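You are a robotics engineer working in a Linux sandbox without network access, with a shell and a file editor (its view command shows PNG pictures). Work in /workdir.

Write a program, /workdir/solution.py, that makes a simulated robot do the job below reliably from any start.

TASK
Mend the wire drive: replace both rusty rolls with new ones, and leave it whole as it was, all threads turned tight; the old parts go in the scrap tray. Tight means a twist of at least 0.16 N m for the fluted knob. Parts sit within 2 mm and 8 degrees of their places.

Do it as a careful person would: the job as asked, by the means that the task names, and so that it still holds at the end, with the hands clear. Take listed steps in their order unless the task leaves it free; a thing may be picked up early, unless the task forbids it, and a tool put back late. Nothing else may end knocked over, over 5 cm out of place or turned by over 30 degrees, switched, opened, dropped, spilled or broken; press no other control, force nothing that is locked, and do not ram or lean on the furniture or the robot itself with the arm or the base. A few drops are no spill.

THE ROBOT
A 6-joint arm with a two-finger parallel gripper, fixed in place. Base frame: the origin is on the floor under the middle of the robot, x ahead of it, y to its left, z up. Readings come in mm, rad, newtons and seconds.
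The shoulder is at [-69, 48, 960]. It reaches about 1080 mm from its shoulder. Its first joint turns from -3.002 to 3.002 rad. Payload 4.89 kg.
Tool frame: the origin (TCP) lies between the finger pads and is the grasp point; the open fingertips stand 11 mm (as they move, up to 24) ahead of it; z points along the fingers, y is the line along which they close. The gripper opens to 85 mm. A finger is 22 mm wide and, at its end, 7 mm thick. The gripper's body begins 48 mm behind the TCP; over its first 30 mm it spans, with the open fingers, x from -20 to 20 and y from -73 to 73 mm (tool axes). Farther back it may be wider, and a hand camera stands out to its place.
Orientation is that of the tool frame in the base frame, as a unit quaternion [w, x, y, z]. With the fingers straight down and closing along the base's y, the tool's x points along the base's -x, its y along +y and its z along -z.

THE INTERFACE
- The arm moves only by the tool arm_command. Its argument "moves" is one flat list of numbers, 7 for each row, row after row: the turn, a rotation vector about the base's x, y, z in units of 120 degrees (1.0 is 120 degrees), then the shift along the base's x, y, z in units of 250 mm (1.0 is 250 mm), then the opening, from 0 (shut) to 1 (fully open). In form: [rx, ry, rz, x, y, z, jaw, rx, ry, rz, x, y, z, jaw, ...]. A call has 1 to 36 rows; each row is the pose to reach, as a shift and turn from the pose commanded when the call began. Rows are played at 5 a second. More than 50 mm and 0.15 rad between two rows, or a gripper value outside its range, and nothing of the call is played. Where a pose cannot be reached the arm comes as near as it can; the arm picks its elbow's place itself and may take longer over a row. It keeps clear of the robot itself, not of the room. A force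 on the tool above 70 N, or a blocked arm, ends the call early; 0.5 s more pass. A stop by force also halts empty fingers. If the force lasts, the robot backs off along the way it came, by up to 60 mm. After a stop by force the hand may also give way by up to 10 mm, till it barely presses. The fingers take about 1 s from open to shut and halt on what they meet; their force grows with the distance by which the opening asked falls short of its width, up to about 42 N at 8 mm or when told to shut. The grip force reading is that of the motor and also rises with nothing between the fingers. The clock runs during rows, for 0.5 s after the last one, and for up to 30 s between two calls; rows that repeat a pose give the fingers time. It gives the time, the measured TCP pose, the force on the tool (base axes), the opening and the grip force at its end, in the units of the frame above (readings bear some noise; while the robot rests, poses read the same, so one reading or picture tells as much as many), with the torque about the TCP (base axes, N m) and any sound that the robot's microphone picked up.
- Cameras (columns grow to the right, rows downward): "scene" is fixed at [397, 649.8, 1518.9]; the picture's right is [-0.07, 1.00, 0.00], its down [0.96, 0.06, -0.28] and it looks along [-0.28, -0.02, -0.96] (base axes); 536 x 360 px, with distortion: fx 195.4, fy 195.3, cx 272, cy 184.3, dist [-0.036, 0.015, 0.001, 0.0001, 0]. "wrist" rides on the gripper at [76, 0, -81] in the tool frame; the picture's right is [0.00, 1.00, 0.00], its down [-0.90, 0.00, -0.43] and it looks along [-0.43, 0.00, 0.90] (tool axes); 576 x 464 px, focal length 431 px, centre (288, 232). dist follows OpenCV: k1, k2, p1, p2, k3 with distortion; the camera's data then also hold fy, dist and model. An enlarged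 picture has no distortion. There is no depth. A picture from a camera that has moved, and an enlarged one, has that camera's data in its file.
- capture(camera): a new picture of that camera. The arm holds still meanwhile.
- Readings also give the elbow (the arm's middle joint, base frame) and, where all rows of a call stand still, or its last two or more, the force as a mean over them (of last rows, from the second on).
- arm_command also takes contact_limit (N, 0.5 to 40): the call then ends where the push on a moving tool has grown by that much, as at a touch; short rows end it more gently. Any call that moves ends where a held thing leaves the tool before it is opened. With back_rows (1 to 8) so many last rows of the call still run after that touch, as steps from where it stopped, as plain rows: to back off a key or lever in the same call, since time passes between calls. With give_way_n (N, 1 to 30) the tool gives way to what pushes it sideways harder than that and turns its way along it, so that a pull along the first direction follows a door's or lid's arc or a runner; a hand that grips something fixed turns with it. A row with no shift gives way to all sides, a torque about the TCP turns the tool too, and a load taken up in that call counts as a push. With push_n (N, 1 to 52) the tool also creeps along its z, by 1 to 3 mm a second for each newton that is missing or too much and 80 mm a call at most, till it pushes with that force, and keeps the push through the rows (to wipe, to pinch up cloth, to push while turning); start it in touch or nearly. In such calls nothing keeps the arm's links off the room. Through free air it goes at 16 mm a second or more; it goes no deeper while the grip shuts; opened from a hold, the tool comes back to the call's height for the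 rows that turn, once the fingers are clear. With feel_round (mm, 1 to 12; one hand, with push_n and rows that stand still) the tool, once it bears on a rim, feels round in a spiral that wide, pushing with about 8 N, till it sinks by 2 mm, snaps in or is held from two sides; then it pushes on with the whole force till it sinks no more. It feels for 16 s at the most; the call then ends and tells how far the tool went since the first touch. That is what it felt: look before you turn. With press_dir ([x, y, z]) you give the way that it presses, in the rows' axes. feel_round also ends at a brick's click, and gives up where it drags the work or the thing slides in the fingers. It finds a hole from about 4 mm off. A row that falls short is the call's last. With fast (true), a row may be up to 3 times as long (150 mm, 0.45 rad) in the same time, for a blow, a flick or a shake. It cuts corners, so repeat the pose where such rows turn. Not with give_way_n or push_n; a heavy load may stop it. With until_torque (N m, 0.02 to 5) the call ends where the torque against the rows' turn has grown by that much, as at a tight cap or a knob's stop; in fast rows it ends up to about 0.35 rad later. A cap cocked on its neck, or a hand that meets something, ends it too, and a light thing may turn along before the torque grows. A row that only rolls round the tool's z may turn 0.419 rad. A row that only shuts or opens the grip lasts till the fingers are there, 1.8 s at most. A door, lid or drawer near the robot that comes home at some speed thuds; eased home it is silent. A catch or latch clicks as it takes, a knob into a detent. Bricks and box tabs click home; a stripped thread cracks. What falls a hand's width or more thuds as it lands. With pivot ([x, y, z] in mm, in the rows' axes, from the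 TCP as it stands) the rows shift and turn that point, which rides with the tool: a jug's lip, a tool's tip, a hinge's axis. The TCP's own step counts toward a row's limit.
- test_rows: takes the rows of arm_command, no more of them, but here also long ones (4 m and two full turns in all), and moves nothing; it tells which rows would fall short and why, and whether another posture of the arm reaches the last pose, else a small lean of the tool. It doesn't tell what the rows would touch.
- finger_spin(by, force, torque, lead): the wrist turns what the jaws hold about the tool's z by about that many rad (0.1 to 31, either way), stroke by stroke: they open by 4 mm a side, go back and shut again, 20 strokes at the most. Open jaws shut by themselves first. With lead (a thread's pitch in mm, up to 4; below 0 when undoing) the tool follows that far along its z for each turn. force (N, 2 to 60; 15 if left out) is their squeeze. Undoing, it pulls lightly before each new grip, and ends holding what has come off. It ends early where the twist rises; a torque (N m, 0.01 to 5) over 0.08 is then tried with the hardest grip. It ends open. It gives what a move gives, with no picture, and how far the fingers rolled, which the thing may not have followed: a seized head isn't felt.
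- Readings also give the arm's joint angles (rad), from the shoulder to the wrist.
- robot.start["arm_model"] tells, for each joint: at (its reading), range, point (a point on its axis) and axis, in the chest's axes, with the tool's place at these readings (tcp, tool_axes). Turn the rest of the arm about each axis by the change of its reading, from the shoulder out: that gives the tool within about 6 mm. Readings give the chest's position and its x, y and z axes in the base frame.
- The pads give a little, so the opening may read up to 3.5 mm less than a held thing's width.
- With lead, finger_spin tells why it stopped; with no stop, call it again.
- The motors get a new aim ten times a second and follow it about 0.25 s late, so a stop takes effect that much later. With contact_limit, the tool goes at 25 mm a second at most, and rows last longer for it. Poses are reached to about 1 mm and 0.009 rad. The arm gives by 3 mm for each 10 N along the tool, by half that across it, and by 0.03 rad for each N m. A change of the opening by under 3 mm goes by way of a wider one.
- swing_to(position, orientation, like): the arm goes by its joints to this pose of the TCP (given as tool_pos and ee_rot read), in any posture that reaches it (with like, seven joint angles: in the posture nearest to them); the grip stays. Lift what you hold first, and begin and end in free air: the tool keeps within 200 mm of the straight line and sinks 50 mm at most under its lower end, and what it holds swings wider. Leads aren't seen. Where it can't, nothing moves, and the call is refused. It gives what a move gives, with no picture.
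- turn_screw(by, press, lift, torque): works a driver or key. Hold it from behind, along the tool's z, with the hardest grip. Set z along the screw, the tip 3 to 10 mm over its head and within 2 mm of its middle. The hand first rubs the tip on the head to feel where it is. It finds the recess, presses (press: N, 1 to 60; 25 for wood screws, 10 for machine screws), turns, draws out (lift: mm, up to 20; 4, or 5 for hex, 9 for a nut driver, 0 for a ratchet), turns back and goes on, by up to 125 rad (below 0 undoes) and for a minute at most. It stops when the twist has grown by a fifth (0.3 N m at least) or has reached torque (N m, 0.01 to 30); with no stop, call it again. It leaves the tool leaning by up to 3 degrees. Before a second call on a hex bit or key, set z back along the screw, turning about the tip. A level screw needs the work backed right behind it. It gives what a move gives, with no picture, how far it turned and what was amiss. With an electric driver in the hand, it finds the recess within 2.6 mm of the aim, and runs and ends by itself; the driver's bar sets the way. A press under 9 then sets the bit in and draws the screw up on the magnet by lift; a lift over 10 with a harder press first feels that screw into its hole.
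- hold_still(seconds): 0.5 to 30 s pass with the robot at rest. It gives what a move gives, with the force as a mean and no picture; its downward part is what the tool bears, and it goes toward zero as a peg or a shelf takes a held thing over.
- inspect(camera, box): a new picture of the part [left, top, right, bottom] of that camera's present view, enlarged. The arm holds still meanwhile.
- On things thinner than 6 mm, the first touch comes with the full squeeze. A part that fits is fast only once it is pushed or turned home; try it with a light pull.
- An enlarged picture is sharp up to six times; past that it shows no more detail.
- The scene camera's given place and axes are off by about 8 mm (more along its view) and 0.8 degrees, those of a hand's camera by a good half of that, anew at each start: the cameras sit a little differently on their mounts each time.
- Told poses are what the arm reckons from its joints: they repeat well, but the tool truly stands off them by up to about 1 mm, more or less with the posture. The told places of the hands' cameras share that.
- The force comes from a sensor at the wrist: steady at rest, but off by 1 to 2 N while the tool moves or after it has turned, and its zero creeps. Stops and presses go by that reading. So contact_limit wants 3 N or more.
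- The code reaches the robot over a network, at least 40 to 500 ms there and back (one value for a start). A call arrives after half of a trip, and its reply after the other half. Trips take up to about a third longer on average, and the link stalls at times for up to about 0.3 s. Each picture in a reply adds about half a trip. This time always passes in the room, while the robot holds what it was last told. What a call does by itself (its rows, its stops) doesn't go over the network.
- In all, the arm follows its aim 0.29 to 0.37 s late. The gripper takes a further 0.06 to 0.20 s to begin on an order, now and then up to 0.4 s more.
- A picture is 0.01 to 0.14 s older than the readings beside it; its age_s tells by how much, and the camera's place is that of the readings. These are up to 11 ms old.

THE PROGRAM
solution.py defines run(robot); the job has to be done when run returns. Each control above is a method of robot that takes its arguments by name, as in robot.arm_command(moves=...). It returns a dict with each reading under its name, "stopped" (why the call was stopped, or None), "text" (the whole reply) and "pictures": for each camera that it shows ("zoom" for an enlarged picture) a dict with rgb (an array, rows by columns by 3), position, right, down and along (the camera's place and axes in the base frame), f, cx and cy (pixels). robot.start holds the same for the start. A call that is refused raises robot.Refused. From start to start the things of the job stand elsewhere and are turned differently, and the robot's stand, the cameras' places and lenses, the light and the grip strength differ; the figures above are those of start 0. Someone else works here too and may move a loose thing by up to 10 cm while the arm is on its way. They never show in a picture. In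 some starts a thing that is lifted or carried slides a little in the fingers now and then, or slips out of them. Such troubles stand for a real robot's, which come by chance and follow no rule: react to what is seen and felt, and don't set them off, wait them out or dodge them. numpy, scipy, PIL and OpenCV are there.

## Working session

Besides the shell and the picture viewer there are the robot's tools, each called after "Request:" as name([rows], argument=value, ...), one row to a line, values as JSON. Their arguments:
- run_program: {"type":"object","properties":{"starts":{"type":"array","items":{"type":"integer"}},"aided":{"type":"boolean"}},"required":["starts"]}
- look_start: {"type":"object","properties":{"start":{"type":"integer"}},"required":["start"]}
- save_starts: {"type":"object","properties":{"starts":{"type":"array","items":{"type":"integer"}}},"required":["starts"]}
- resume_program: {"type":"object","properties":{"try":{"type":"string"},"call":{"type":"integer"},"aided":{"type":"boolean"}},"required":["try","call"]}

Start 0 reads:
t: 0.0
tool_pos: [119.8, 547.6, 1121.7]
ee_rot: [0.0, 0.001, 1.0, 0.0]
contact_force: [0.0, 0.0, 0.0]
torque: [0.0, 0.0, 0.0]
finger_gap: 85.2
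grip_force: 0.1
joint angles: [1.216, 0.101, 0.0, 1.518, 1.621, 1.571, 1.218]
elbow: [68.1, 41.9, 1382.9]
chest position: [-0.0, 0.0, 959.9]
chest axes: [[1.0, 0.0, 0.0], [0.0, 1.0, 0.0], [0.0, 0.0, 1.0]]
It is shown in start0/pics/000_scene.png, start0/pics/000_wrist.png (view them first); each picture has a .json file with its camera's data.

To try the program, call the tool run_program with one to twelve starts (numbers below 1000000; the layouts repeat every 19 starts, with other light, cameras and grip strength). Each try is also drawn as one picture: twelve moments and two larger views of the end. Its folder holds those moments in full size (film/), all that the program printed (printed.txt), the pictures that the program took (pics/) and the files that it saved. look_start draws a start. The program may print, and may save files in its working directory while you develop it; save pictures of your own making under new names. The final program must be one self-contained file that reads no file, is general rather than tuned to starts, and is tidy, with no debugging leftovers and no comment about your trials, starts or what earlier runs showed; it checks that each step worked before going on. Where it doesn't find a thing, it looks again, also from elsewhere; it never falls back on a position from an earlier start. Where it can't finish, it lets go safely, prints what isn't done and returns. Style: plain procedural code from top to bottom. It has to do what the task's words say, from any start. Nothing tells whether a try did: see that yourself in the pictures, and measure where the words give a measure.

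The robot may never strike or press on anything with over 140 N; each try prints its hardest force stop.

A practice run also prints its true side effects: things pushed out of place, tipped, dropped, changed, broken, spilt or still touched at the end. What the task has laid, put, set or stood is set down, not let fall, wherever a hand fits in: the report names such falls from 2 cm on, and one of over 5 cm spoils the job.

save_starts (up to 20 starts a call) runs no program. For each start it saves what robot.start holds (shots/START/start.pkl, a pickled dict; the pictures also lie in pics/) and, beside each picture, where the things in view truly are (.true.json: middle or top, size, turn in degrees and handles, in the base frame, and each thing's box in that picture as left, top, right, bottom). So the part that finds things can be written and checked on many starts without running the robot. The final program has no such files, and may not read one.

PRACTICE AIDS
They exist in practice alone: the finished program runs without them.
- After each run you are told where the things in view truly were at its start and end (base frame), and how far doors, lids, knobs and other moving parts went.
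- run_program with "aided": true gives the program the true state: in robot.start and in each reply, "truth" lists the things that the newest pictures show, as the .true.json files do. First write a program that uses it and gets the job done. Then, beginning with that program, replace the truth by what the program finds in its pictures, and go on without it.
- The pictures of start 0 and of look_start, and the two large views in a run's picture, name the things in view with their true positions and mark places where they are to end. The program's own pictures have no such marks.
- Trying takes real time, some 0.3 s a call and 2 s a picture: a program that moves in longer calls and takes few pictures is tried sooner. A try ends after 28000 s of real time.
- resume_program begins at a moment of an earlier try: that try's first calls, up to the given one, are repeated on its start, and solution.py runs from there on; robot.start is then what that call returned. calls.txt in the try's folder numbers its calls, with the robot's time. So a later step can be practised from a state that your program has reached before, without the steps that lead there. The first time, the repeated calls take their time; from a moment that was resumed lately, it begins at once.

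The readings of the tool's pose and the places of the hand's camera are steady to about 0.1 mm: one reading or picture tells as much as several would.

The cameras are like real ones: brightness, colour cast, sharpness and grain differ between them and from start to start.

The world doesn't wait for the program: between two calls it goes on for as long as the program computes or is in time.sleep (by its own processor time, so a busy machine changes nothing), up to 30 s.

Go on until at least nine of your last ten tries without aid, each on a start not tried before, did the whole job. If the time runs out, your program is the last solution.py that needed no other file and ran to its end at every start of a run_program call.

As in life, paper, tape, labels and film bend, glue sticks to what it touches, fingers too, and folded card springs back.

```bash
cd /workdir && ls -laR . | head -50 && cat start0/pics/*.json; nproc; python3 -c "import cv2, numpy, scipy; print(cv2.__version__, numpy.__version__, scipy.__version__)"
```

```text
.:
total 16
drwxr-xr-x  4 agent agent 4096 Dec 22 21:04 .
drwxr-xr-x 22 root  root  4096 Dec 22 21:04 ..
drwxr-xr-x  2 agent agent 4096 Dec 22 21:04 pics
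drwxr-xr-x  3 agent agent 4096 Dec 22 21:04 start0

./pics:
total 8
drwxr-xr-x 2 agent agent 4096 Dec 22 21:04 .
drwxr-xr-x 4 agent agent 4096 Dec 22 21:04 ..

./start0:
total 12
drwxr-xr-x 3 agent agent 4096 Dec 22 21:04 .
drwxr-xr-x 4 agent agent 4096 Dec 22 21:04 ..
drwxr-xr-x 2 agent agent 4096 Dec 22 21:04 pics

./start0/pics:
total 560
drwxr-xr-x 2 agent agent   4096 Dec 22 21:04 .
drwxr-xr-x 3 agent agent   4096 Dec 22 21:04 ..
-rw-r--r-- 1 agent agent    270 Jan  1  1970 000_scene.json
-rw-r--r-- 1 agent agent 265963 Jan  1  1970 000_scene.png
-rw-r--r-- 1 agent agent    191 Jan  1  1970 000_wrist.json
-rw-r--r-- 1 agent agent 288955 Jan  1  1970 000_wrist.png
{"position": [397.0, 649.8, 1518.9], "right": [-0.0657, 0.9978, 0.0], "down": [0.9565, 0.063, -0.2848], "along": [-0.2841, -0.0187, -0.9586], "f": 195.4, "cx": 272.0, "cy": 184.3, "fy": 195.3, "dist": [-0.036, 0.015, 0.001, 0.0001, 0], "model": "radial", "age_s": 0.052}{"position": [44.3, 547.9, 1203.0], "right": [0.0016, 1.0, 0.0023], "down": [0.9014, -0.0025, 0.4331], "along": [0.4331, 0.0013, -0.9014], "f": 431.3, "cx": 288.0, "cy": 232.0, "age_s": 0.05}2
4.12.0 2.3.5 1.16.1
```

View /workdir/start0/pics/000_scene.png

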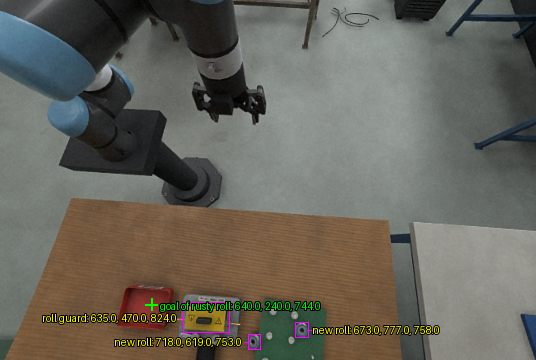

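View /workdir/start0/pics/000_wrist.png

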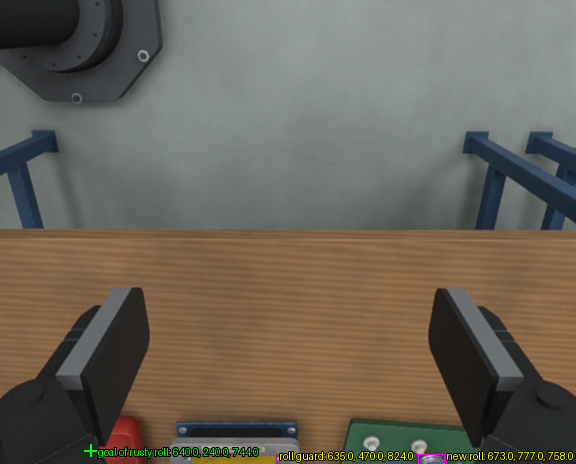

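Request:
save_starts(starts=[0,1,2,3,4,5,6,7,8,9,10,11,12,13,14,15,16,17,18])

```text
shots/0: start.pkl, pics/000_scene.true.json, pics/000_wrist.true.json
shots/1: start.pkl, pics/000_scene.true.json, pics/000_wrist.true.json
shots/2: start.pkl, pics/000_scene.true.json, pics/000_wrist.true.json
shots/3: start.pkl, pics/000_scene.true.json, pics/000_wrist.true.json
shots/4: start.pkl, pics/000_scene.true.json, pics/000_wrist.true.json
shots/5: start.pkl, pics/000_scene.true.json, pics/000_wrist.true.json
shots/6: start.pkl, pics/000_scene.true.json, pics/000_wrist.true.json
shots/7: start.pkl, pics/000_scene.true.json, pics/000_wrist.true.json
shots/8: start.pkl, pics/000_scene.true.json, pics/000_wrist.true.json
shots/9: start.pkl, pics/000_scene.true.json, pics/000_wrist.true.json
shots/10: start.pkl, pics/000_scene.true.json, pics/000_wrist.true.json
shots/11: start.pkl, pics/000_scene.true.json, pics/000_wrist.true.json
shots/12: start.pkl, pics/000_scene.true.json, pics/000_wrist.true.json
shots/13: start.pkl, pics/000_scene.true.json, pics/000_wrist.true.json
shots/14: start.pkl, pics/000_scene.true.json, pics/000_wrist.true.json
shots/15: start.pkl, pics/000_scene.true.json, pics/000_wrist.true.json
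shots/16: start.pkl, pics/000_scene.true.json, pics/000_wrist.true.json
shots/17: start.pkl, pics/000_scene.true.json, pics/000_wrist.true.json
shots/18: start.pkl, pics/000_scene.true.json, pics/000_wrist.true.json
```

Request:
look_start(start=1)

```text
t: 0.0
tool_pos: [558.4, -47.4, 1113.0]
ee_rot: [0.0, 0.0, 1.0, 0.0]
contact_force: [0.0, 0.0, 0.0]
torque: [0.0, 0.0, 0.0]
finger_gap: 85.1
grip_force: 0.2
joint angles: [-0.365, -0.019, 0.0, 1.667, 1.648, 1.571, -0.367]
elbow: [55.0, 10.0, 1384.9]
chest position: [-0.0, 0.1, 960.0]
chest axes: [[1.0, 0.0004, 0.0], [-0.0004, 1.0, 0.0], [0.0, 0.0, 1.0]]
pictures: runs/002_start1/pics/000_scene.png, runs/002_start1/pics/000_wrist.png
```

```bash
cd /workdir && cat shots/0/pics/*.true.json; echo; cat shots/1/pics/*.true.json; echo; ls shots/0 shots/0/pics; python3 -c "
import pickle
d=pickle.load(open('shots/0/start.pkl','rb'))
for k,v in d.items():
    if k!='pictures': print(k,':',v)
for c,p in d['pictures'].items():
    print(c,{k:(v if k!='rgb' else v.shape) for k,v in p.items()})
"
```

```text
{"time_s": 0.0, "things": [{"name": "new roll", "centre": [673.0, 777.0, 758.0], "size": [40.0, 40.0, 12.0], "yaw": 176.0, "tilt": 0, "foot_top_z": [752.0, 764.0], "box": [295, 322, 308, 337]}, {"name": "new roll", "centre": [718.0, 619.0, 753.0], "size": [40.0, 40.0, 12.0], "yaw": 156.0, "tilt": 24, "foot_top_z": [738.0, 769.0], "box": [248, 334, 260, 349]}, {"name": "roll guard", "centre": [635.0, 470.0, 824.0], "size": [120.0, 58.0, 68.0], "yaw": -90.0, "tilt": 0, "foot_top_z": [790.0, 858.0], "box": [183, 302, 229, 332]}, {"name": "roll scrap", "top": [640.0, 240.0, 744.0], "size": [154.0, 114.0], "yaw": -90.0}]}{"time_s": 0.0, "things": [{"name": "new roll", "centre": [673.0, 777.0, 758.0], "size": [40.0, 40.0, 12.0],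 "yaw": 176.0, "tilt": 0, "foot_top_z": [752.0, 764.0], "box": [418, 454, 444, 464]}, {"name": "new roll", "centre": [718.0, 619.0, 753.0], "size": [40.0, 40.0, 12.0], "yaw": 156.0, "tilt": 24, "foot_top_z": [738.0, 769.0]}, {"name": "roll guard", "centre": [635.0, 470.0, 824.0], "size": [120.0, 58.0, 68.0], "yaw": -90.0, "tilt": 0, "foot_top_z": [790.0, 858.0], "box": [191, 455, 275, 464]}, {"name": "roll scrap", "top": [640.0, 240.0, 744.0], "size": [154.0, 114.0], "yaw": -90.0}]}
{"time_s": 0.0, "things": [{"name": "new roll", "centre": [498.0, 535.0, 754.0], "size": [40.0, 40.0, 12.0], "yaw": -155.0, "tilt": 27, "foot_top_z": [739.0, 769.0], "box": [249, 259, 261, 270]}, {"name": "new roll", "centre": [482.0, 741.0, 758.0], "size": [40.0, 40.0, 12.0], "yaw": 87.0, "tilt": 0, "foot_top_z": [752.0, 764.0], "box": [229, 328, 244, 346]}, {"name": "roll guard", "centre": [535.0, 420.0, 824.0], "size": [120.0, 58.0, 68.0], "yaw": -90.0, "tilt": 0, "foot_top_z": [790.0, 858.0], "box": [239, 203, 269, 245]}, {"name": "roll scrap", "top": [540.0, 190.0, 744.0], "size": [154.0, 114.0], "yaw": -90.0}, {"name": "scrap tray", "centre": [540.0, 190.0, 757.0], "size": [160.0, 120.0, 35.0], "yaw": -90.0, "tilt": 0, "foot_top_z": [740.0, 775.0], "box": [254, 157, 292, 199]}]}{"time_s": 0.0, "things": [{"name": "new roll", "centre": [498.0, 535.0, 754.0], "size": [40.0, 40.0, 12.0], "yaw": -155.0, "tilt": 27, "foot_top_z": [739.0, 769.0]}, {"name": "new roll", "centre": [482.0, 741.0, 758.0], "size": [40.0, 40.0, 12.0], "yaw": 87.0, "tilt": 0, "foot_top_z": [752.0, 764.0]}, {"name": "roll guard", "centre": [535.0, 420.0, 824.0], "size": [120.0, 58.0, 68.0], "yaw": -90.0, "tilt": 0, "foot_top_z": [790.0, 858.0]}, {"name": "roll scrap", "top": [540.0, 190.0, 744.0], "size": [154.0, 114.0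], "yaw": -90.0}, {"name": "scrap tray", "centre": [540.0, 190.0, 757.0], "size": [160.0, 120.0, 35.0], "yaw": -90.0, "tilt": 0, "foot_top_z": [740.0, 775.0], "box": [437, 22, 576, 156]}]}
shots/0:
pics
start.pkl

shots/0/pics:
000_scene.json
000_scene.png
000_scene.true.json
000_wrist.json
000_wrist.png
000_wrist.true.json
stopped : None
text : t: 0.0
tool_pos: [119.8, 547.6, 1121.7]
ee_rot: [0.0, 0.001, 1.0, 0.0]
contact_force: [0.0, 0.0, 0.0]
torque: [0.0, 0.0, 0.0]
finger_gap: 85.2
grip_force: 0.1
joint angles: [1.216, 0.101, 0.0, 1.518, 1.621, 1.571, 1.218]
elbow: [68.1, 41.9, 1382.9]
chest position: [-0.0, 0.0, 959.9]
chest axes: [[1.0, 0.0, 0.0], [0.0, 1.0, 0.0], [0.0, 0.0, 1.0]]
t : 0.0
tool_pos : [119.8, 547.6, 1121.7]
ee_rot : [0.0, 0.001, 1.0, 0.0]
contact_force : [0.0, 0.0, 0.0]
torque : [0.0, 0.0, 0.0]
finger_gap : 85.2
grip_force : 0.1
joint angles : [1.216, 0.101, 0.0, 1.518, 1.621, 1.571, 1.218]
elbow : [68.1, 41.9, 1382.9]
chest position : [-0.0, 0.0, 959.9]
chest axes : [[1.0, 0.0, 0.0], [0.0, 1.0, 0.0], [0.0, 0.0, 1.0]]
arm_model : {'at': [1.21667, 0.10053, 0.0, 1.51896, 1.62054, 1.57132, 1.21754], 'range': [[-2.96706, 2.96706], [-1.65806, 1.95477], [0.0, 0.0], [0.03491, 2.86234], [-1.15192, 4.76475], [-2.96706, 2.96706], [-3.05433, 3.05433]], 'point': [[60.0, 0.0, 0.0], [-69.4, 47.9, 0.0], [-69.4, 47.9, 0.0], [68.2, 42.4, 422.9], [204.0, 409.7, 403.7], [84.9, 453.7, 403.7], [119.7, 547.6, 303.8]], 'axis': [[0.0, 0.0, 1.0], [-0.9379, 0.3468, 0.0], [0.0, 0.0, 0.0], [-0.9379, 0.3468, 0.0], [0.9379, -0.3468, 0.0], [-0.3468, -0.9379, -0.001], [0.0008, 0.0008, -1.0]], 'slides': [False, False, False, False, False, False, False], 'tcp': [119.8, 547.7, 161.8], 'tool_axes': [[-1.0, 0.0009, -0.0008], [0.0009, 1.0, 0.0008], [0.0008, 0.0008, -1.0]]}
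scene {'position': array([ 397. ,  649.8, 1518.9]), 'right': array([-0.0657,  0.9978,  0.    ]), 'down': array([ 0.9565,  0.063 , -0.2848]), 'along': array([-0.2841, -0.0187, -0.9586]), 'f': 195.4, 'cx': 272.0, 'cy': 184.3, 'fy': 195.3, 'dist': array([-0.036 ,  0.015 ,  0.001 ,  0.0001,  0.    ]), 'model': 'radial', 'age_s': 0.052, 'rgb': (360, 536, 3)}
wrist {'position': array([  44.3,  547.9, 1203. ]), 'right': array([0.0016, 1.    , 0.0023]), 'down': array([ 0.9014, -0.0025,  0.4331]), 'along': array([ 0.4331,  0.0013, -0.9014]), 'f': 431.3, 'cx': 288.0, 'cy': 232.0, 'age_s': 0.05, 'rgb': (464, 576, 3)}
```

View /workdir/runs/002_start1/pics/000_scene.png

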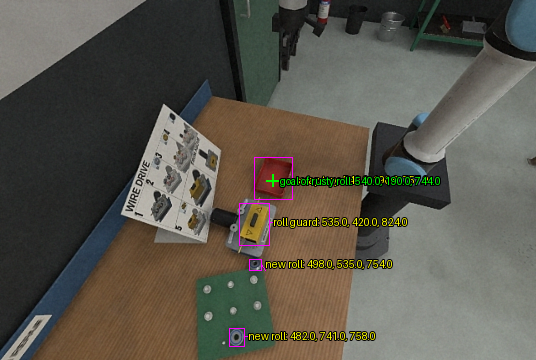

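View /workdir/runs/002_start1/pics/000_wrist.png

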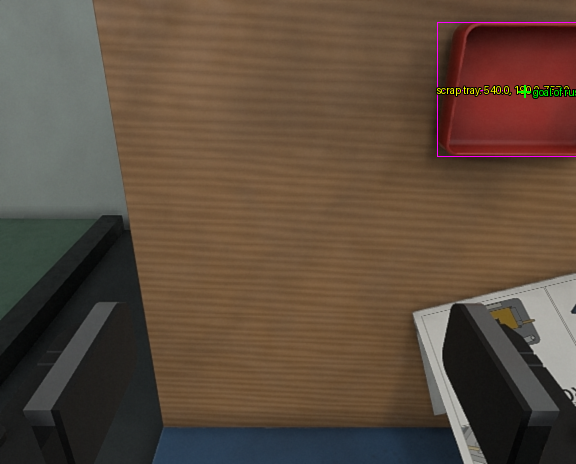

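```bash
cd /workdir && python3 -c "
import json,pickle,numpy as np,cv2
for s in range(19):
    d=pickle.load(open(f'shots/{s}/start.pkl','rb'))
    print(s,'tool',d['tool_pos'],'cam',d['pictures']['scene']['position'],d['pictures']['scene']['f'],d['pictures']['scene']['rgb'].shape,d['pictures']['wrist']['f'],d['pictures']['wrist']['rgb'].shape,d['chest position'],d['ee_rot'])
    for t in json.load(open(f'shots/{s}/pics/000_scene.true.json'))['things']:
        print('    ',t['name'],t.get('centre',t.get('top')),t['size'],t['yaw'],t.get('tilt'))
ims=[cv2.imread(f'shots/{s}/pics/000_scene.png') for s in range(19)]
for k in range(2):
    L=[cv2.resize(i,(536,360)) for i in ims[1+k*9:1+k*9+9]]
    cv2.imwrite(f'pics/tile{k}.png',np.vstack([np.hstack(L[i*3:i*3+3]) for i in range(3)]))
"
```

```text
0 tool [119.8, 547.6, 1121.7] cam [ 397.   649.8 1518.9] 195.4 (360, 536, 3) 431.3 (464, 576, 3) [-0.0, 0.0, 959.9] [0.0, 0.001, 1.0, 0.0]
     new roll [673.0, 777.0, 758.0] [40.0, 40.0, 12.0] 176.0 0
     new roll [718.0, 619.0, 753.0] [40.0, 40.0, 12.0] 156.0 24
     roll guard [635.0, 470.0, 824.0] [120.0, 58.0, 68.0] -90.0 0
     roll scrap [640.0, 240.0, 744.0] [154.0, 114.0] -90.0 None
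1 tool [558.4, -47.4, 1113.0] cam [ 401.6  644.9 1519.9] 217.2 (360, 536, 3) 431.3 (464, 576, 3) [-0.0, 0.1, 960.0] [0.0, 0.0, 1.0, 0.0]
     new roll [498.0, 535.0, 754.0] [40.0, 40.0, 12.0] -155.0 27
     new roll [482.0, 741.0, 758.0] [40.0, 40.0, 12.0] 87.0 0
     roll guard [535.0, 420.0, 824.0] [120.0, 58.0, 68.0] -90.0 0
     roll scrap [540.0, 190.0, 744.0] [154.0, 114.0] -90.0 None
     scrap tray [540.0, 190.0, 757.0] [160.0, 120.0, 35.0] -90.0 0
2 tool [323.2, 548.9, 1080.7] cam [  57.5 -642.9 1367.2] 256.6 (360, 536, 3) 431.3 (464, 576, 3) [-0.0, 0.1, 960.0] [0.0, 0.0, 1.0, 0.001]
     new roll [641.0, 608.0, 758.0] [40.0, 40.0, 12.0] 167.0 0
     new roll [564.0, 627.0, 758.0] [40.0, 40.0, 12.0] 141.0 0
     roll guard [585.0, 320.0, 824.0] [120.0, 58.0, 68.0] -90.0 0
     rusty roll [585.0, 288.0, 804.0] [40.0, 40.0, 12.0] -90.0 0
     roll scrap [590.0, 90.0, 744.0] [154.0, 114.0] -90.0 None
3 tool [401.4, 373.9, 1124.3] cam [ 221.5  647.8 1518.1] 224.7 (360, 536, 3) 431.3 (464, 576, 3) [0.1, 0.1, 960.1] [0.0, 0.0, 1.0, 0.0]
     new roll [48.0, 892.0, 758.0] [40.0, 40.0, 12.0] -24.0 0
     new roll [156.0, 634.0, 746.0] [40.0, 40.0, 12.0] -18.0 0
     roll guard [187.0, 711.0, 824.0] [120.0, 58.0, 68.0] -45.0 0
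     roll scrap [354.0, 552.0, 744.0] [154.0, 114.0] -45.0 None
     scrap tray [354.0, 552.0, 757.0] [160.0, 120.0, 35.0] -45.0 0
4 tool [591.0, 139.3, 1039.6] cam [ 400.   496.3 1519.2] 296.3 (360, 536, 3) 431.3 (464, 576, 3) [-0.2, 0.0, 960.1] [-0.001, 0.0, 1.0, -0.001]
     new roll [419.0, 481.0, 746.0] [40.0, 40.0, 12.0] -6.0 0
     new roll [457.0, 400.0, 746.0] [40.0, 40.0, 12.0] -112.0 0
     brass collar [535.0, 338.0, 814.0] [27.0, 27.0, 8.0] -90.0 0
     roll guard [535.0, 370.0, 824.0] [120.0, 58.0, 68.0] -90.0 0
     rusty roll [535.0, 338.0, 804.0] [40.0, 40.0, 12.0] -90.0 0
     roll scrap [540.0, 140.0, 744.0] [154.0, 114.0] -90.0 None
     scrap tray [540.0, 140.0, 757.0] [160.0, 120.0, 35.0] -90.0 0
     leaflet [859.0, 388.0, 873.0] [420.0, 193.0, 265.0] -84.0 0
5 tool [221.6, 373.8, 1092.3] cam [ 226.5  646.9 1361.4] 205.2 (360, 536, 3) 431.3 (464, 576, 3) [-0.1, -0.1, 960.2] [0.0, 0.0, 1.0, 0.0]
     new roll [519.0, 600.0, 746.0] [40.0, 40.0, 12.0] 21.0 0
     new roll [619.0, 586.0, 760.0] [40.0, 40.0, 12.0] -96.0 12
     roll guard [635.0, 370.0, 824.0] [120.0, 58.0, 68.0] -90.0 0
     roll scrap [640.0, 140.0, 744.0] [154.0, 114.0] -90.0 None
6 tool [352.4, -256.8, 1037.1] cam [ 404.5 -494.9 1521. ] 209.9 (360, 536, 3) 431.3 (464, 576, 3) [0.0, 0.3, 960.0] [0.0, 0.0, 1.0, 0.0]
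     new roll [493.0, -322.0, 746.0] [40.0, 40.0, 12.0] 56.0 0
     new roll [614.0, -107.0, 761.0] [40.0, 40.0, 12.0] -35.0 8
     roll guard [585.0, -280.0, 824.0] [120.0, 58.0, 68.0] -90.0 0
     roll scrap [590.0, -510.0, 744.0] [154.0, 114.0] -90.0 None
     green roll board [604.0, -41.0, 752.0] [222.0, 220.0, 25.0] -102.0 0
7 tool [262.4, 526.8, 1139.4] cam [ 398.8  498.7 1518.6] 239.6 (360, 536, 3) 431.3 (464, 576, 3) [-0.0, -0.0, 960.0] [0.0, 0.0, 1.0, 0.0]
     new roll [515.0, 511.0, 761.0] [40.0, 40.0, 12.0] -10.0 8
     new roll [399.0, 620.0, 758.0] [40.0, 40.0, 12.0] -105.0 0
     roll guard [535.0, 370.0, 824.0] [120.0, 58.0, 68.0] -90.0 0
     roll scrap [540.0, 140.0, 744.0] [154.0, 114.0] -90.0 None
8 tool [342.5, 389.8, 1141.8] cam [ 223.6  644.9 1360.6] 217.8 (360, 536, 3) 431.3 (464, 576, 3) [0.1, -0.0, 959.9] [0.0, 0.0, 1.0, 0.0]
     new roll [584.0, 808.0, 758.0] [40.0, 40.0, 12.0] 26.0 0
     new roll [560.0, 733.0, 758.0] [40.0, 40.0, 12.0] -77.0 0
     roll guard [635.0, 470.0, 824.0] [120.0, 58.0, 68.0] -90.0 0
     roll scrap [640.0, 240.0, 744.0] [154.0, 114.0] -90.0 None
9 tool [556.4, -67.5, 1084.8] cam [  55.   641.1 1366.4] 215.8 (360, 536, 3) 431.3 (464, 576, 3) [0.3, -0.1, 960.0] [0.0, -0.001, 1.0, 0.0]
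     new roll [699.0, -78.0, 746.0] [40.0, 40.0, 12.0] 32.0 0
     new roll [743.0, 9.0, 746.0] [40.0, 40.0, 12.0] -3.0 0
     roll guard [711.0, -187.0, 824.0] [120.0, 58.0, 68.0] -135.0 0
     roll scrap [552.0, -354.0, 744.0] [154.0, 114.0] -135.0 None
     scrap tray [552.0, -354.0, 757.0] [160.0, 120.0, 35.0] -135.0 0
10 tool [258.2, 419.5, 1080.2] cam [ 397.3  645.8 1359.8] 231.2 (360, 536, 3) 431.3 (464, 576, 3) [0.1, -0.2, 959.9] [0.0, 0.0, 1.0, 0.0]
     new roll [525.0, 559.0, 759.0] [40.0, 40.0, 12.0] -54.0 12
     new roll [432.0, 671.0, 746.0] [40.0, 40.0, 12.0] 160.0 0
     roll guard [535.0, 420.0, 824.0] [120.0, 58.0, 68.0] -90.0 0
     roll scrap [540.0, 190.0, 744.0] [154.0, 114.0] -90.0 None
11 tool [361.9, 360.2, 1099.1] cam [  55.8  501.8 1360.4] 213.2 (360, 536, 3) 431.3 (464, 576, 3) [-0.0, -0.1, 960.1] [0.0, -0.001, 1.0, 0.0]
     new roll [428.0, 488.0, 746.0] [40.0, 40.0, 12.0] -46.0 0
     new roll [471.0, 628.0, 746.0] [40.0, 40.0, 12.0] 10.0 0
     roll guard [535.0, 370.0, 824.0] [120.0, 58.0, 68.0] -90.0 0
     roll scrap [540.0, 140.0, 744.0] [154.0, 114.0] -90.0 None
12 tool [306.4, 544.9, 1073.6] cam [  54.6  498.7 1359.6] 240.2 (360, 536, 3) 431.3 (464, 576, 3) [-0.0, -0.0, 960.2] [0.001, 0.001, 1.0, -0.002]
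     new roll [251.0, 592.0, 746.0] [40.0, 40.0, 12.0] 31.0 0
     new roll [69.0, 750.0, 746.0] [40.0, 40.0, 12.0] 11.0 0
     roll guard [329.0, 640.0, 824.0] [120.0, 58.0, 68.0] -45.0 0
     roll scrap [495.0, 481.0, 744.0] [154.0, 114.0] -45.0 None
     scrap tray [495.0, 481.0, 757.0] [160.0, 120.0, 35.0] -45.0 0
13 tool [518.7, 275.2, 1108.3] cam [ 224.5 -637.4 1514.2] 237.9 (360, 536, 3) 431.3 (464, 576, 3) [0.2, 0.1, 960.0] [0.001, -0.001, 1.0, 0.0]
     new roll [636.0, -8.0, 746.0] [40.0, 40.0, 12.0] 38.0 0
     new roll [830.0, 2.0, 758.0] [40.0, 40.0, 12.0] 8.0 0
     roll guard [735.0, -230.0, 824.0] [120.0, 58.0, 68.0] -90.0 0
     roll scrap [740.0, -460.0, 744.0] [154.0, 114.0] -90.0 None
14 tool [177.2, 528.8, 1114.1] cam [ 396.6  500.3 1519.1] 213.4 (360, 536, 3) 431.3 (464, 576, 3) [0.0, 0.1, 960.0] [0.0, 0.0, 1.0, 0.0]
     new roll [481.0, 518.0, 753.0] [40.0, 40.0, 12.0] 131.0 22
     new roll [496.0, 582.0, 753.0] [40.0, 40.0, 12.0] -112.0 23
     roll guard [535.0, 320.0, 824.0] [120.0, 58.0, 68.0] -90.0 0
     rusty roll [535.0, 352.0, 804.0] [40.0, 40.0, 12.0] -90.0 0
     roll scrap [540.0, 90.0, 744.0] [154.0, 114.0] -90.0 None
15 tool [353.9, 405.9, 1050.9] cam [ 398.2  647.  1519.1] 220.5 (360, 536, 3) 431.3 (464, 576, 3) [0.3, 0.1, 960.0] [0.0, -0.001, 1.0, 0.001]
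     new roll [536.0, 760.0, 746.0] [40.0, 40.0, 12.0] -165.0 0
     new roll [570.0, 641.0, 746.0] [40.0, 40.0, 12.0] -2.0 0
     roll guard [635.0, 470.0, 824.0] [120.0, 58.0, 68.0] -90.0 0
     roll scrap [640.0, 240.0, 744.0] [154.0, 114.0] -90.0 None
     scrap tray [640.0, 240.0, 757.0] [160.0, 120.0, 35.0] -90.0 0
16 tool [226.2, 387.3, 1124.6] cam [ 222.2  501.8 1518.9] 273.5 (360, 536, 3) 431.3 (464, 576, 3) [0.0, 0.0, 959.9] [0.0, -0.001, 1.0, 0.0]
     new roll [624.0, 663.0, 758.0] [40.0, 40.0, 12.0] -130.0 0
     new roll [483.0, 515.0, 746.0] [40.0, 40.0, 12.0] 48.0 0
     roll guard [585.0, 370.0, 824.0] [120.0, 58.0, 68.0] -90.0 0
     roll scrap [590.0, 140.0, 744.0] [154.0, 114.0] -90.0 None
17 tool [102.7, 521.2, 1137.9] cam [ 400.8  499.3 1518.5] 191.0 (360, 536, 3) 431.3 (464, 576, 3) [-0.1, -0.2, 960.0] [0.0, 0.0, 1.0, 0.0]
     new roll [499.0, 720.0, 758.0] [40.0, 40.0, 12.0] 108.0 0
     new roll [555.0, 635.0, 758.0] [40.0, 40.0, 12.0] -17.0 0
     roll guard [535.0, 420.0, 824.0] [120.0, 58.0, 68.0] -90.0 0
     roll scrap [540.0, 190.0, 744.0] [154.0, 114.0] -90.0 None
18 tool [520.6, 68.3, 1134.7] cam [ 226.5  496.4 1361.6] 210.5 (360, 536, 3) 431.3 (464, 576, 3) [0.1, -0.0, 960.0] [0.002, -0.001, 1.0, 0.0]
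     new roll [537.0, 509.0, 753.0] [40.0, 40.0, 12.0] -153.0 22
     new roll [445.0, 669.0, 746.0] [40.0, 40.0, 12.0] -56.0 0
     brass collar [535.0, 338.0, 814.0] [27.0, 27.0, 8.0] -90.0 0
     roll guard [535.0, 370.0, 824.0] [120.0, 58.0, 68.0] -90.0 0
     rusty roll [535.0, 338.0, 804.0] [40.0, 40.0, 12.0] -90.0 0
     roll scrap [540.0, 140.0, 744.0] [154.0, 114.0] -90.0 None
     scrap tray [540.0, 140.0, 757.0] [160.0, 120.0, 35.0] -90.0 0
```

View /workdir/pics/tile0.png

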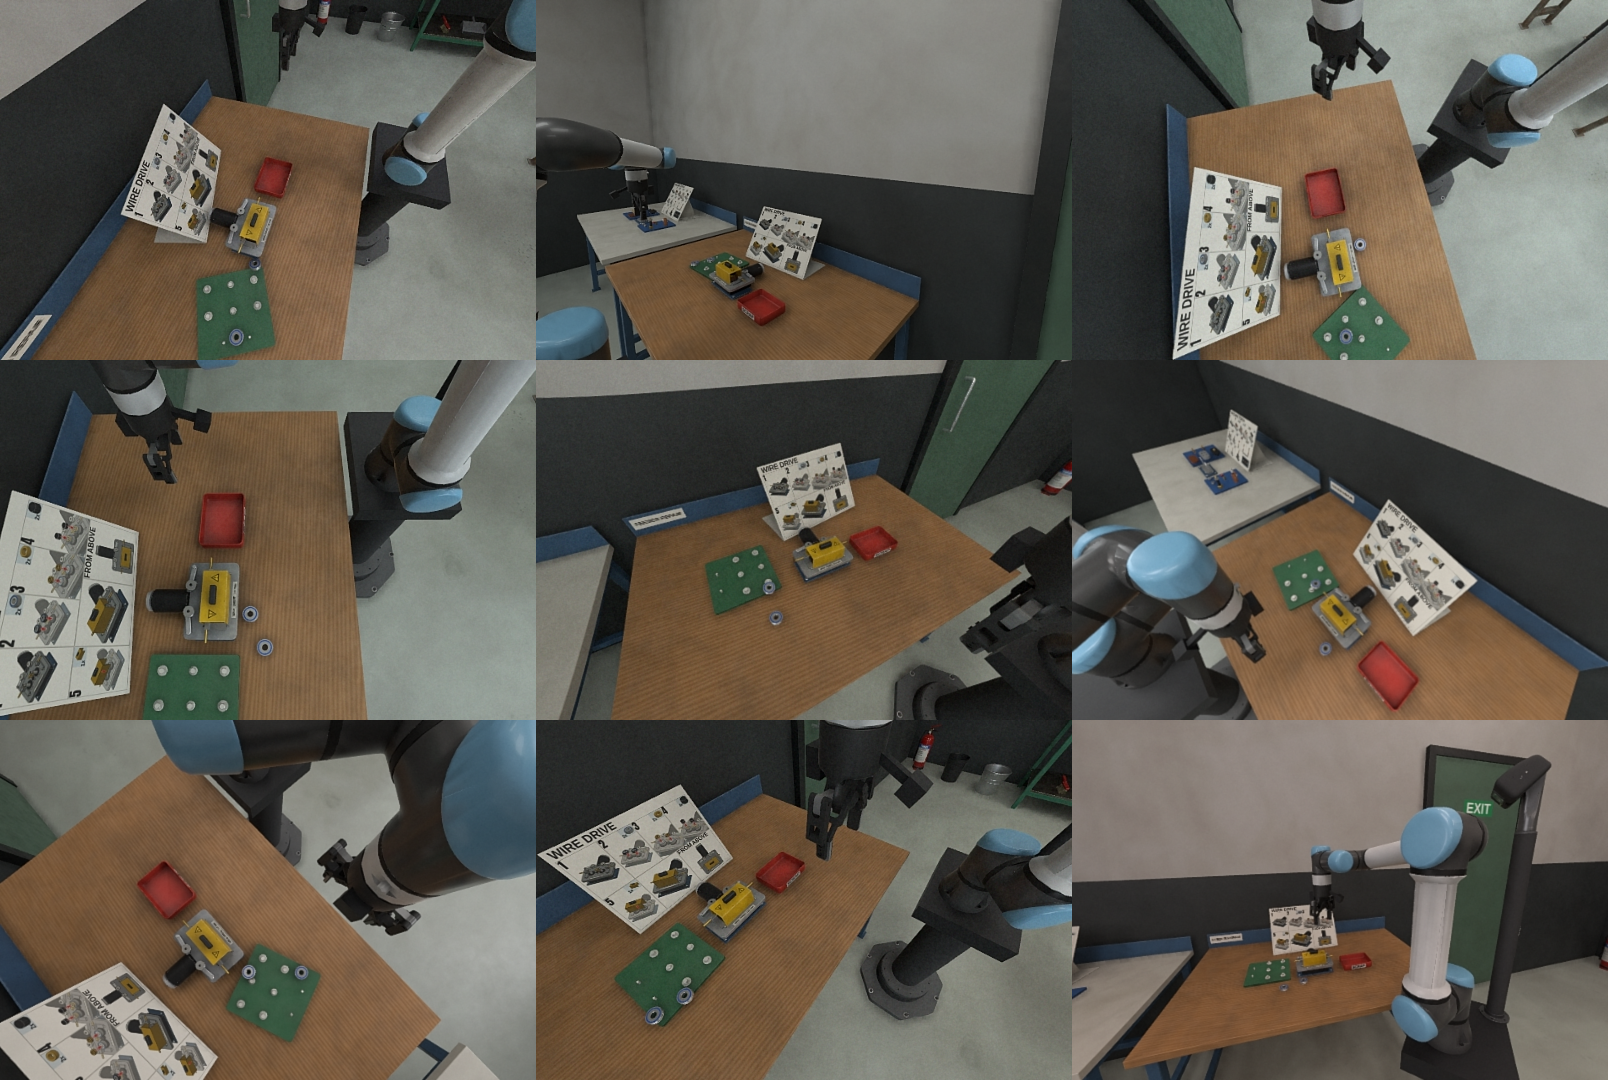

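View /workdir/pics/tile1.png

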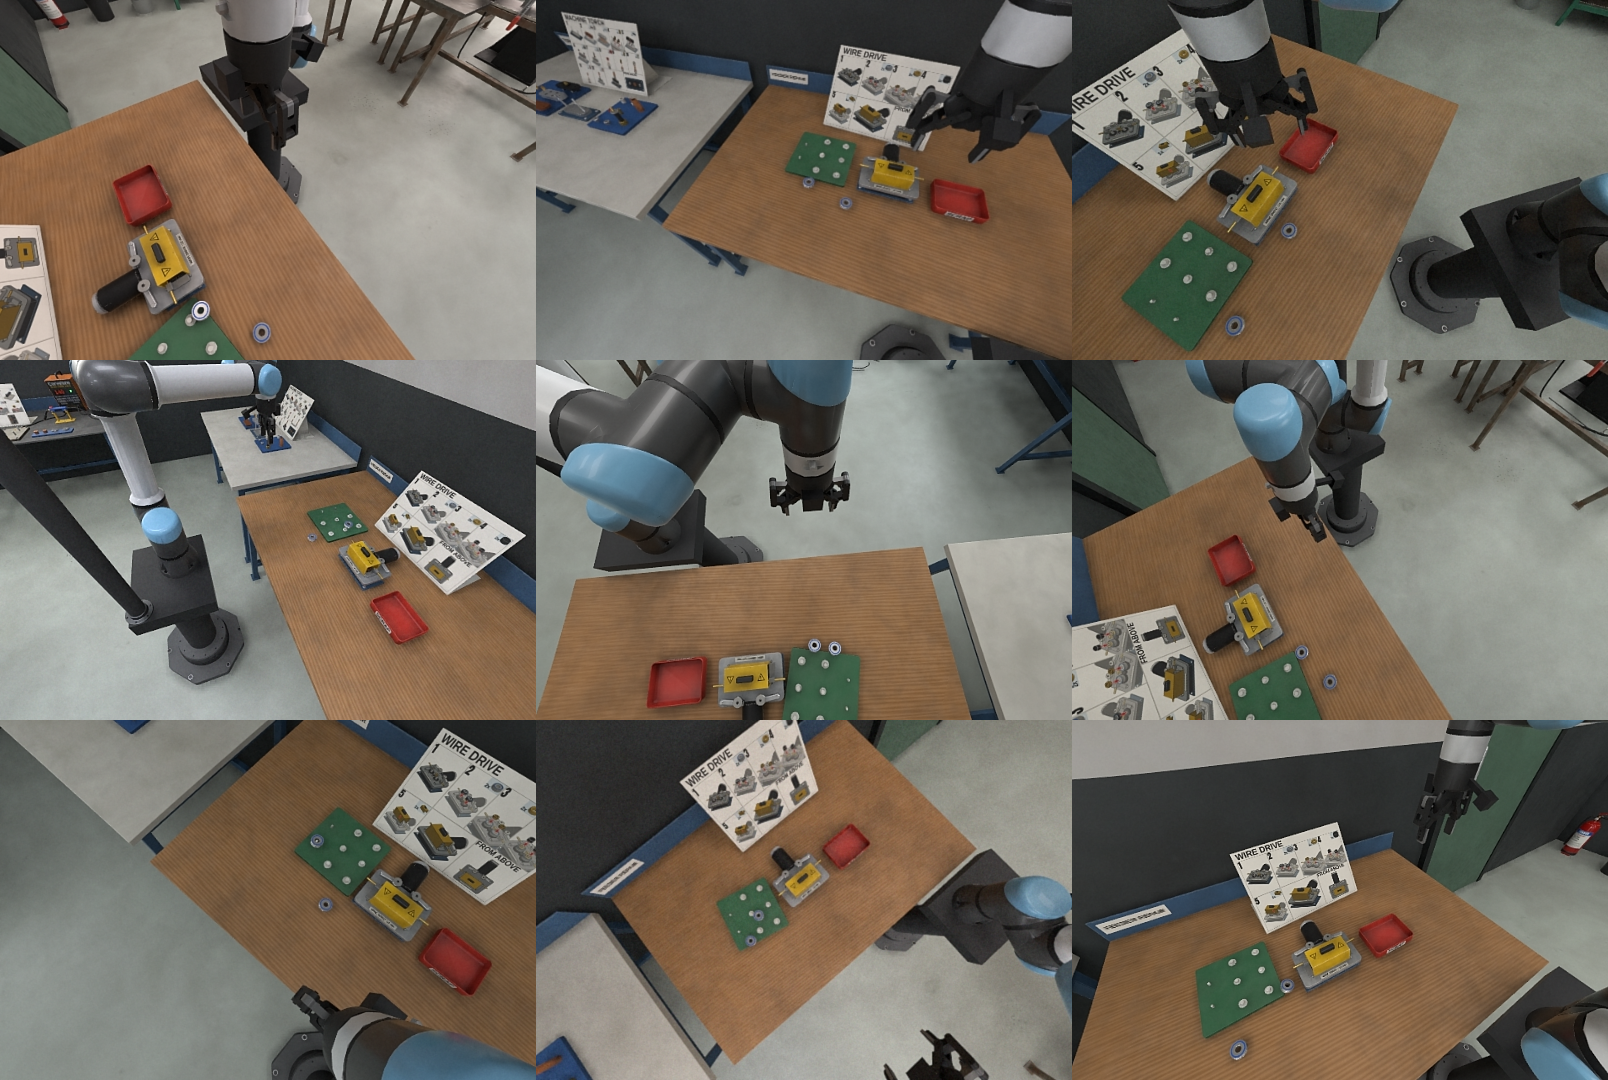

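```bash
mkdir -p /workdir/dev && cd /workdir && cat > dev/lib0.py <<'EOF'
import numpy as np, cv2, pickle, json
from scipy.spatial.transform import Rotation as Rot

def quat_R(q):
    return Rot.from_quat([q[1], q[2], q[3], q[0]]).as_matrix()
def Rz(a): return Rot.from_rotvec([0,0,a]).as_matrix()
def Ry(a): return Rot.from_rotvec([0,a,0]).as_matrix()
def Rx(a): return Rot.from_rotvec([a,0,0]).as_matrix()
DOWN = np.diag([-1.,1,-1])
def down(yaw=0., pitch=0.):
    return Rz(yaw) @ Ry(-pitch) @ DOWN
class S: pass
s = S()
def init(robot):
    s.robot = robot; s.last = robot.start
    s.p = np.array(robot.start['tool_pos'], float); s.R = quat_R(robot.start['ee_rot']); s.jaw = min(1, robot.start['finger_gap']/85); s.n=0
def show(r, tag=''):
    print(tag, {k: r[k] for k in ('t','tool_pos','ee_rot','contact_force','torque','finger_gap','grip_force','stopped') if k in r}, list(r.get('pictures',{})))
def move(p=None, R=None, jaw=None, step=45., extra=0, **kw):
    p = s.p if p is None else np.array(p, float); R = s.R if R is None else R
    if jaw is not None: s.jaw = jaw
    d = p - s.p; rv = Rot.from_matrix(R @ s.R.T).as_rotvec()
    n = int(max(1, np.ceil(np.linalg.norm(d)/step), np.ceil(np.linalg.norm(rv)/0.14)))
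    if n + extra > 36:
        move(s.p + d/2, Rot.from_rotvec(rv/2).as_matrix() @ s.R, step=step, **kw)
        return move(p, R, step=step, extra=extra, **kw)
    rows = []
    for i in list(range(1, n+1)) + [n]*extra:
        rows += list(rv*i/n/np.radians(120)) + list(d*i/n/250) + [s.jaw]
    r = s.robot.arm_command(moves=[float(v) for v in rows], **kw)
    s.p, s.R, s.last = p, R, r
    if r['stopped']:
        s.p = np.array(r['tool_pos'], float); s.R = quat_R(r['ee_rot'])
    return r
def keep(r, name):
    pickle.dump(r, open(name + '.pkl', 'wb'))
EOF
cat > dev/e1.py <<'EOF'
def run(robot):
    init(robot)
    print([m for m in dir(robot) if not m.startswith('_')])
    print(robot.start.get('truth'))
    r = move([580,380,1090], down(0, np.radians(25))); show(r); print(r['text']); print(r.keys())
    r = robot.capture(camera='wrist'); print(r['text']); print(r.get('truth'))
    for box in ([60,60,300,250],[280,60,520,250],[60,180,300,380],[280,180,520,380]):
        r = robot.inspect(camera='wrist', box=box)
    r = move([500,370,930], down(0, 0)); show(r)
    r = robot.capture(camera='wrist'); print(r.get('truth'))
    r = move([420,370,830], down(0, np.radians(35))); show(r)
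    r = robot.capture(camera='wrist'); print(r.get('truth'))
    r = move([420,370,930], down(0, 0)); show(r)
    r = move([535,230,930], down(np.pi/2, 0)); show(r)
    r = move([535,230,835], down(np.pi/2, np.radians(40))); show(r)
    r = robot.capture(camera='wrist'); print(r.get('truth'))
    r = move([535,230,960], down(np.pi/2, 0)); show(r)
    r = move([520,600,930], down(0, 0)); show(r)
    r = robot.capture(camera='wrist'); print(r.get('truth'))
EOF
cat dev/lib0.py dev/e1.py > solution.py
```

```text
(no output)
```

Request:
run_program(starts=[4], aided=true)

```text
start 4: the program ran to its end; ended at 18 s after 17 calls; force stops 0; side effects: none; picture: runs/003_start4/film.png
truly, at the start (base frame, mm): new roll middle [419.0, 481.0, 746.0], turned -6.0 degrees; new roll middle [457.0, 400.0, 746.0], turned -112.0 degrees; brass collar middle [535.0, 338.0, 814.0], turned -90.0 degrees; roll guard middle [535.0, 370.0, 824.0], turned -90.0 degrees; rusty roll middle [535.0, 338.0, 804.0], turned -90.0 degrees; roll scrap top [540.0, 140.0, 744.0], turned -90.0 degrees; scrap tray middle [540.0, 140.0, 757.0], turned -90.0 degrees; leaflet middle [859.0, 388.0, 873.0], turned -84.0 degrees
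truly, at the end (base frame, mm): new roll middle [419.0, 481.0, 746.0], turned -6.0 degrees; new roll middle [457.0, 400.0, 746.0], turned -112.0 degrees; roll guard middle [535.0, 370.0, 824.0], turned -90.0 degrees; green roll board middle [590.0, 609.0, 752.0], turned -90.0 degrees; leaflet middle [859.0, 388.0, 873.0], turned -84.0 degrees
: -90.0, 'tilt': 0, 'foot_top_z': [810.0, 818.0]}, {'name': 'fluted knob', 'centre': [535.0, 402.0, 826.0], 'size': [27.0, 27.0, 16.0], 'yaw': -90.0, 'tilt': 0, 'foot_top_z': [818.0, 834.0]}, {'name': 'fluted knob', 'centre': [535.0, 338.0, 826.0], 'size': [27.0, 27.0, 16.0], 'yaw': -90.0, 'tilt': 0, 'foot_top_z': [818.0, 834.0]}, {'name': 'roll guard', 'centre': [535.0, 370.0, 824.0], 'size': [120.0, 58.0, 68.0], 'yaw': -90.0, 'tilt': 0, 'foot_top_z': [790.0, 858.0]}, {'name': 'rusty roll', 'centre': [535.0, 402.0, 804.0], 'size': [40.0, 40.0, 12.0], 'yaw': -90.0, 'tilt': 0, 'foot_top_z': [798.0, 810.0]}, {'name': 'rusty roll', 'centre': [535.0, 338.0, 804.0], 'size': [40.0, 40.0, 12.0], 'yaw': -90.0, 'tilt': 0, 'foot_top_z': [798.0, 810.0]}, {'name': 'roll scrap', 'top': [540.0, 140.0, 744.0], 'size': [154.0, 114.0], 'yaw': -90.0}, {'name': 'scrap tray', 'centre': [540.0, 140.0, 757.0], 'size': [160.0, 120.0, 35.0], 'yaw': -90.0, 'tilt': 0, 'foot_top_z': [740.0, 775.0]}, {'name': 'leaflet', 'centre': [859.0, 388.0, 873.0], 'size': [420.0, 193.0, 265.0], 'yaw': -84.0, 'tilt': 0, 'foot_top_z': [740.0, 1005.0]}, {'name': 'green roll board', 'centre': [590.0, 609.0, 752.0], 'size': [222.0, 220.0, 25.0], 'yaw': -90.0, 'tilt': 0, 'foot_top_z': [740.0, 765.0]}]
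 {'t': 14.8, 'tool_pos': [535.0, 229.7, 960.3], 'ee_rot': [0.001, -0.706, 0.708, 0.0], 'contact_force': [-1.2, -1.6, 1.9], 'torque': [0.23, 0.09, -0.02], 'finger_gap': 85.1, 'grip_force': 0.1, 'stopped': None} []
 {'t': 18.0, 'tool_pos': [519.9, 599.9, 929.6], 'ee_rot': [-0.001, -0.001, 1.0, 0.0], 'contact_force': [0.0, -0.1, -0.3], 'torque': [0.02, -0.02, 0.0], 'finger_gap': 85.1, 'grip_force': 0.1, 'stopped': None} []
[{'name': 'new roll', 'centre': [419.0, 481.0, 746.0], 'size': [40.0, 40.0, 12.0], 'yaw': -6.0, 'tilt': 0, 'foot_top_z': [740.0, 752.0]}, {'name': 'new roll', 'centre': [457.0, 400.0, 746.0], 'size': [40.0, 40.0, 12.0], 'yaw': -112.0, 'tilt': 0, 'foot_top_z': [740.0, 752.0]}, {'name': 'roll guard', 'centre': [535.0, 370.0, 824.0], 'size': [120.0, 58.0, 68.0], 'yaw': -90.0, 'tilt': 0, 'foot_top_z': [790.0, 858.0]}, {'name': 'roll scrap', 'top': [540.0, 140.0, 744.0], 'size': [154.0, 114.0], 'yaw': -90.0}, {'name': 'green roll board', 'centre': [590.0, 609.0, 752.0], 'size': [222.0, 220.0, 25.0], 'yaw': -90.0, 'tilt': 0, 'foot_top_z': [740.0, 765.0]}, {'name': 'leaflet', 'centre': [859.0, 388.0, 873.0], 'size': [420.0, 193.0, 265.0], 'yaw': -84.0, 'tilt': 0, 'foot_top_z': [740.0, 1005.0]}]
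```

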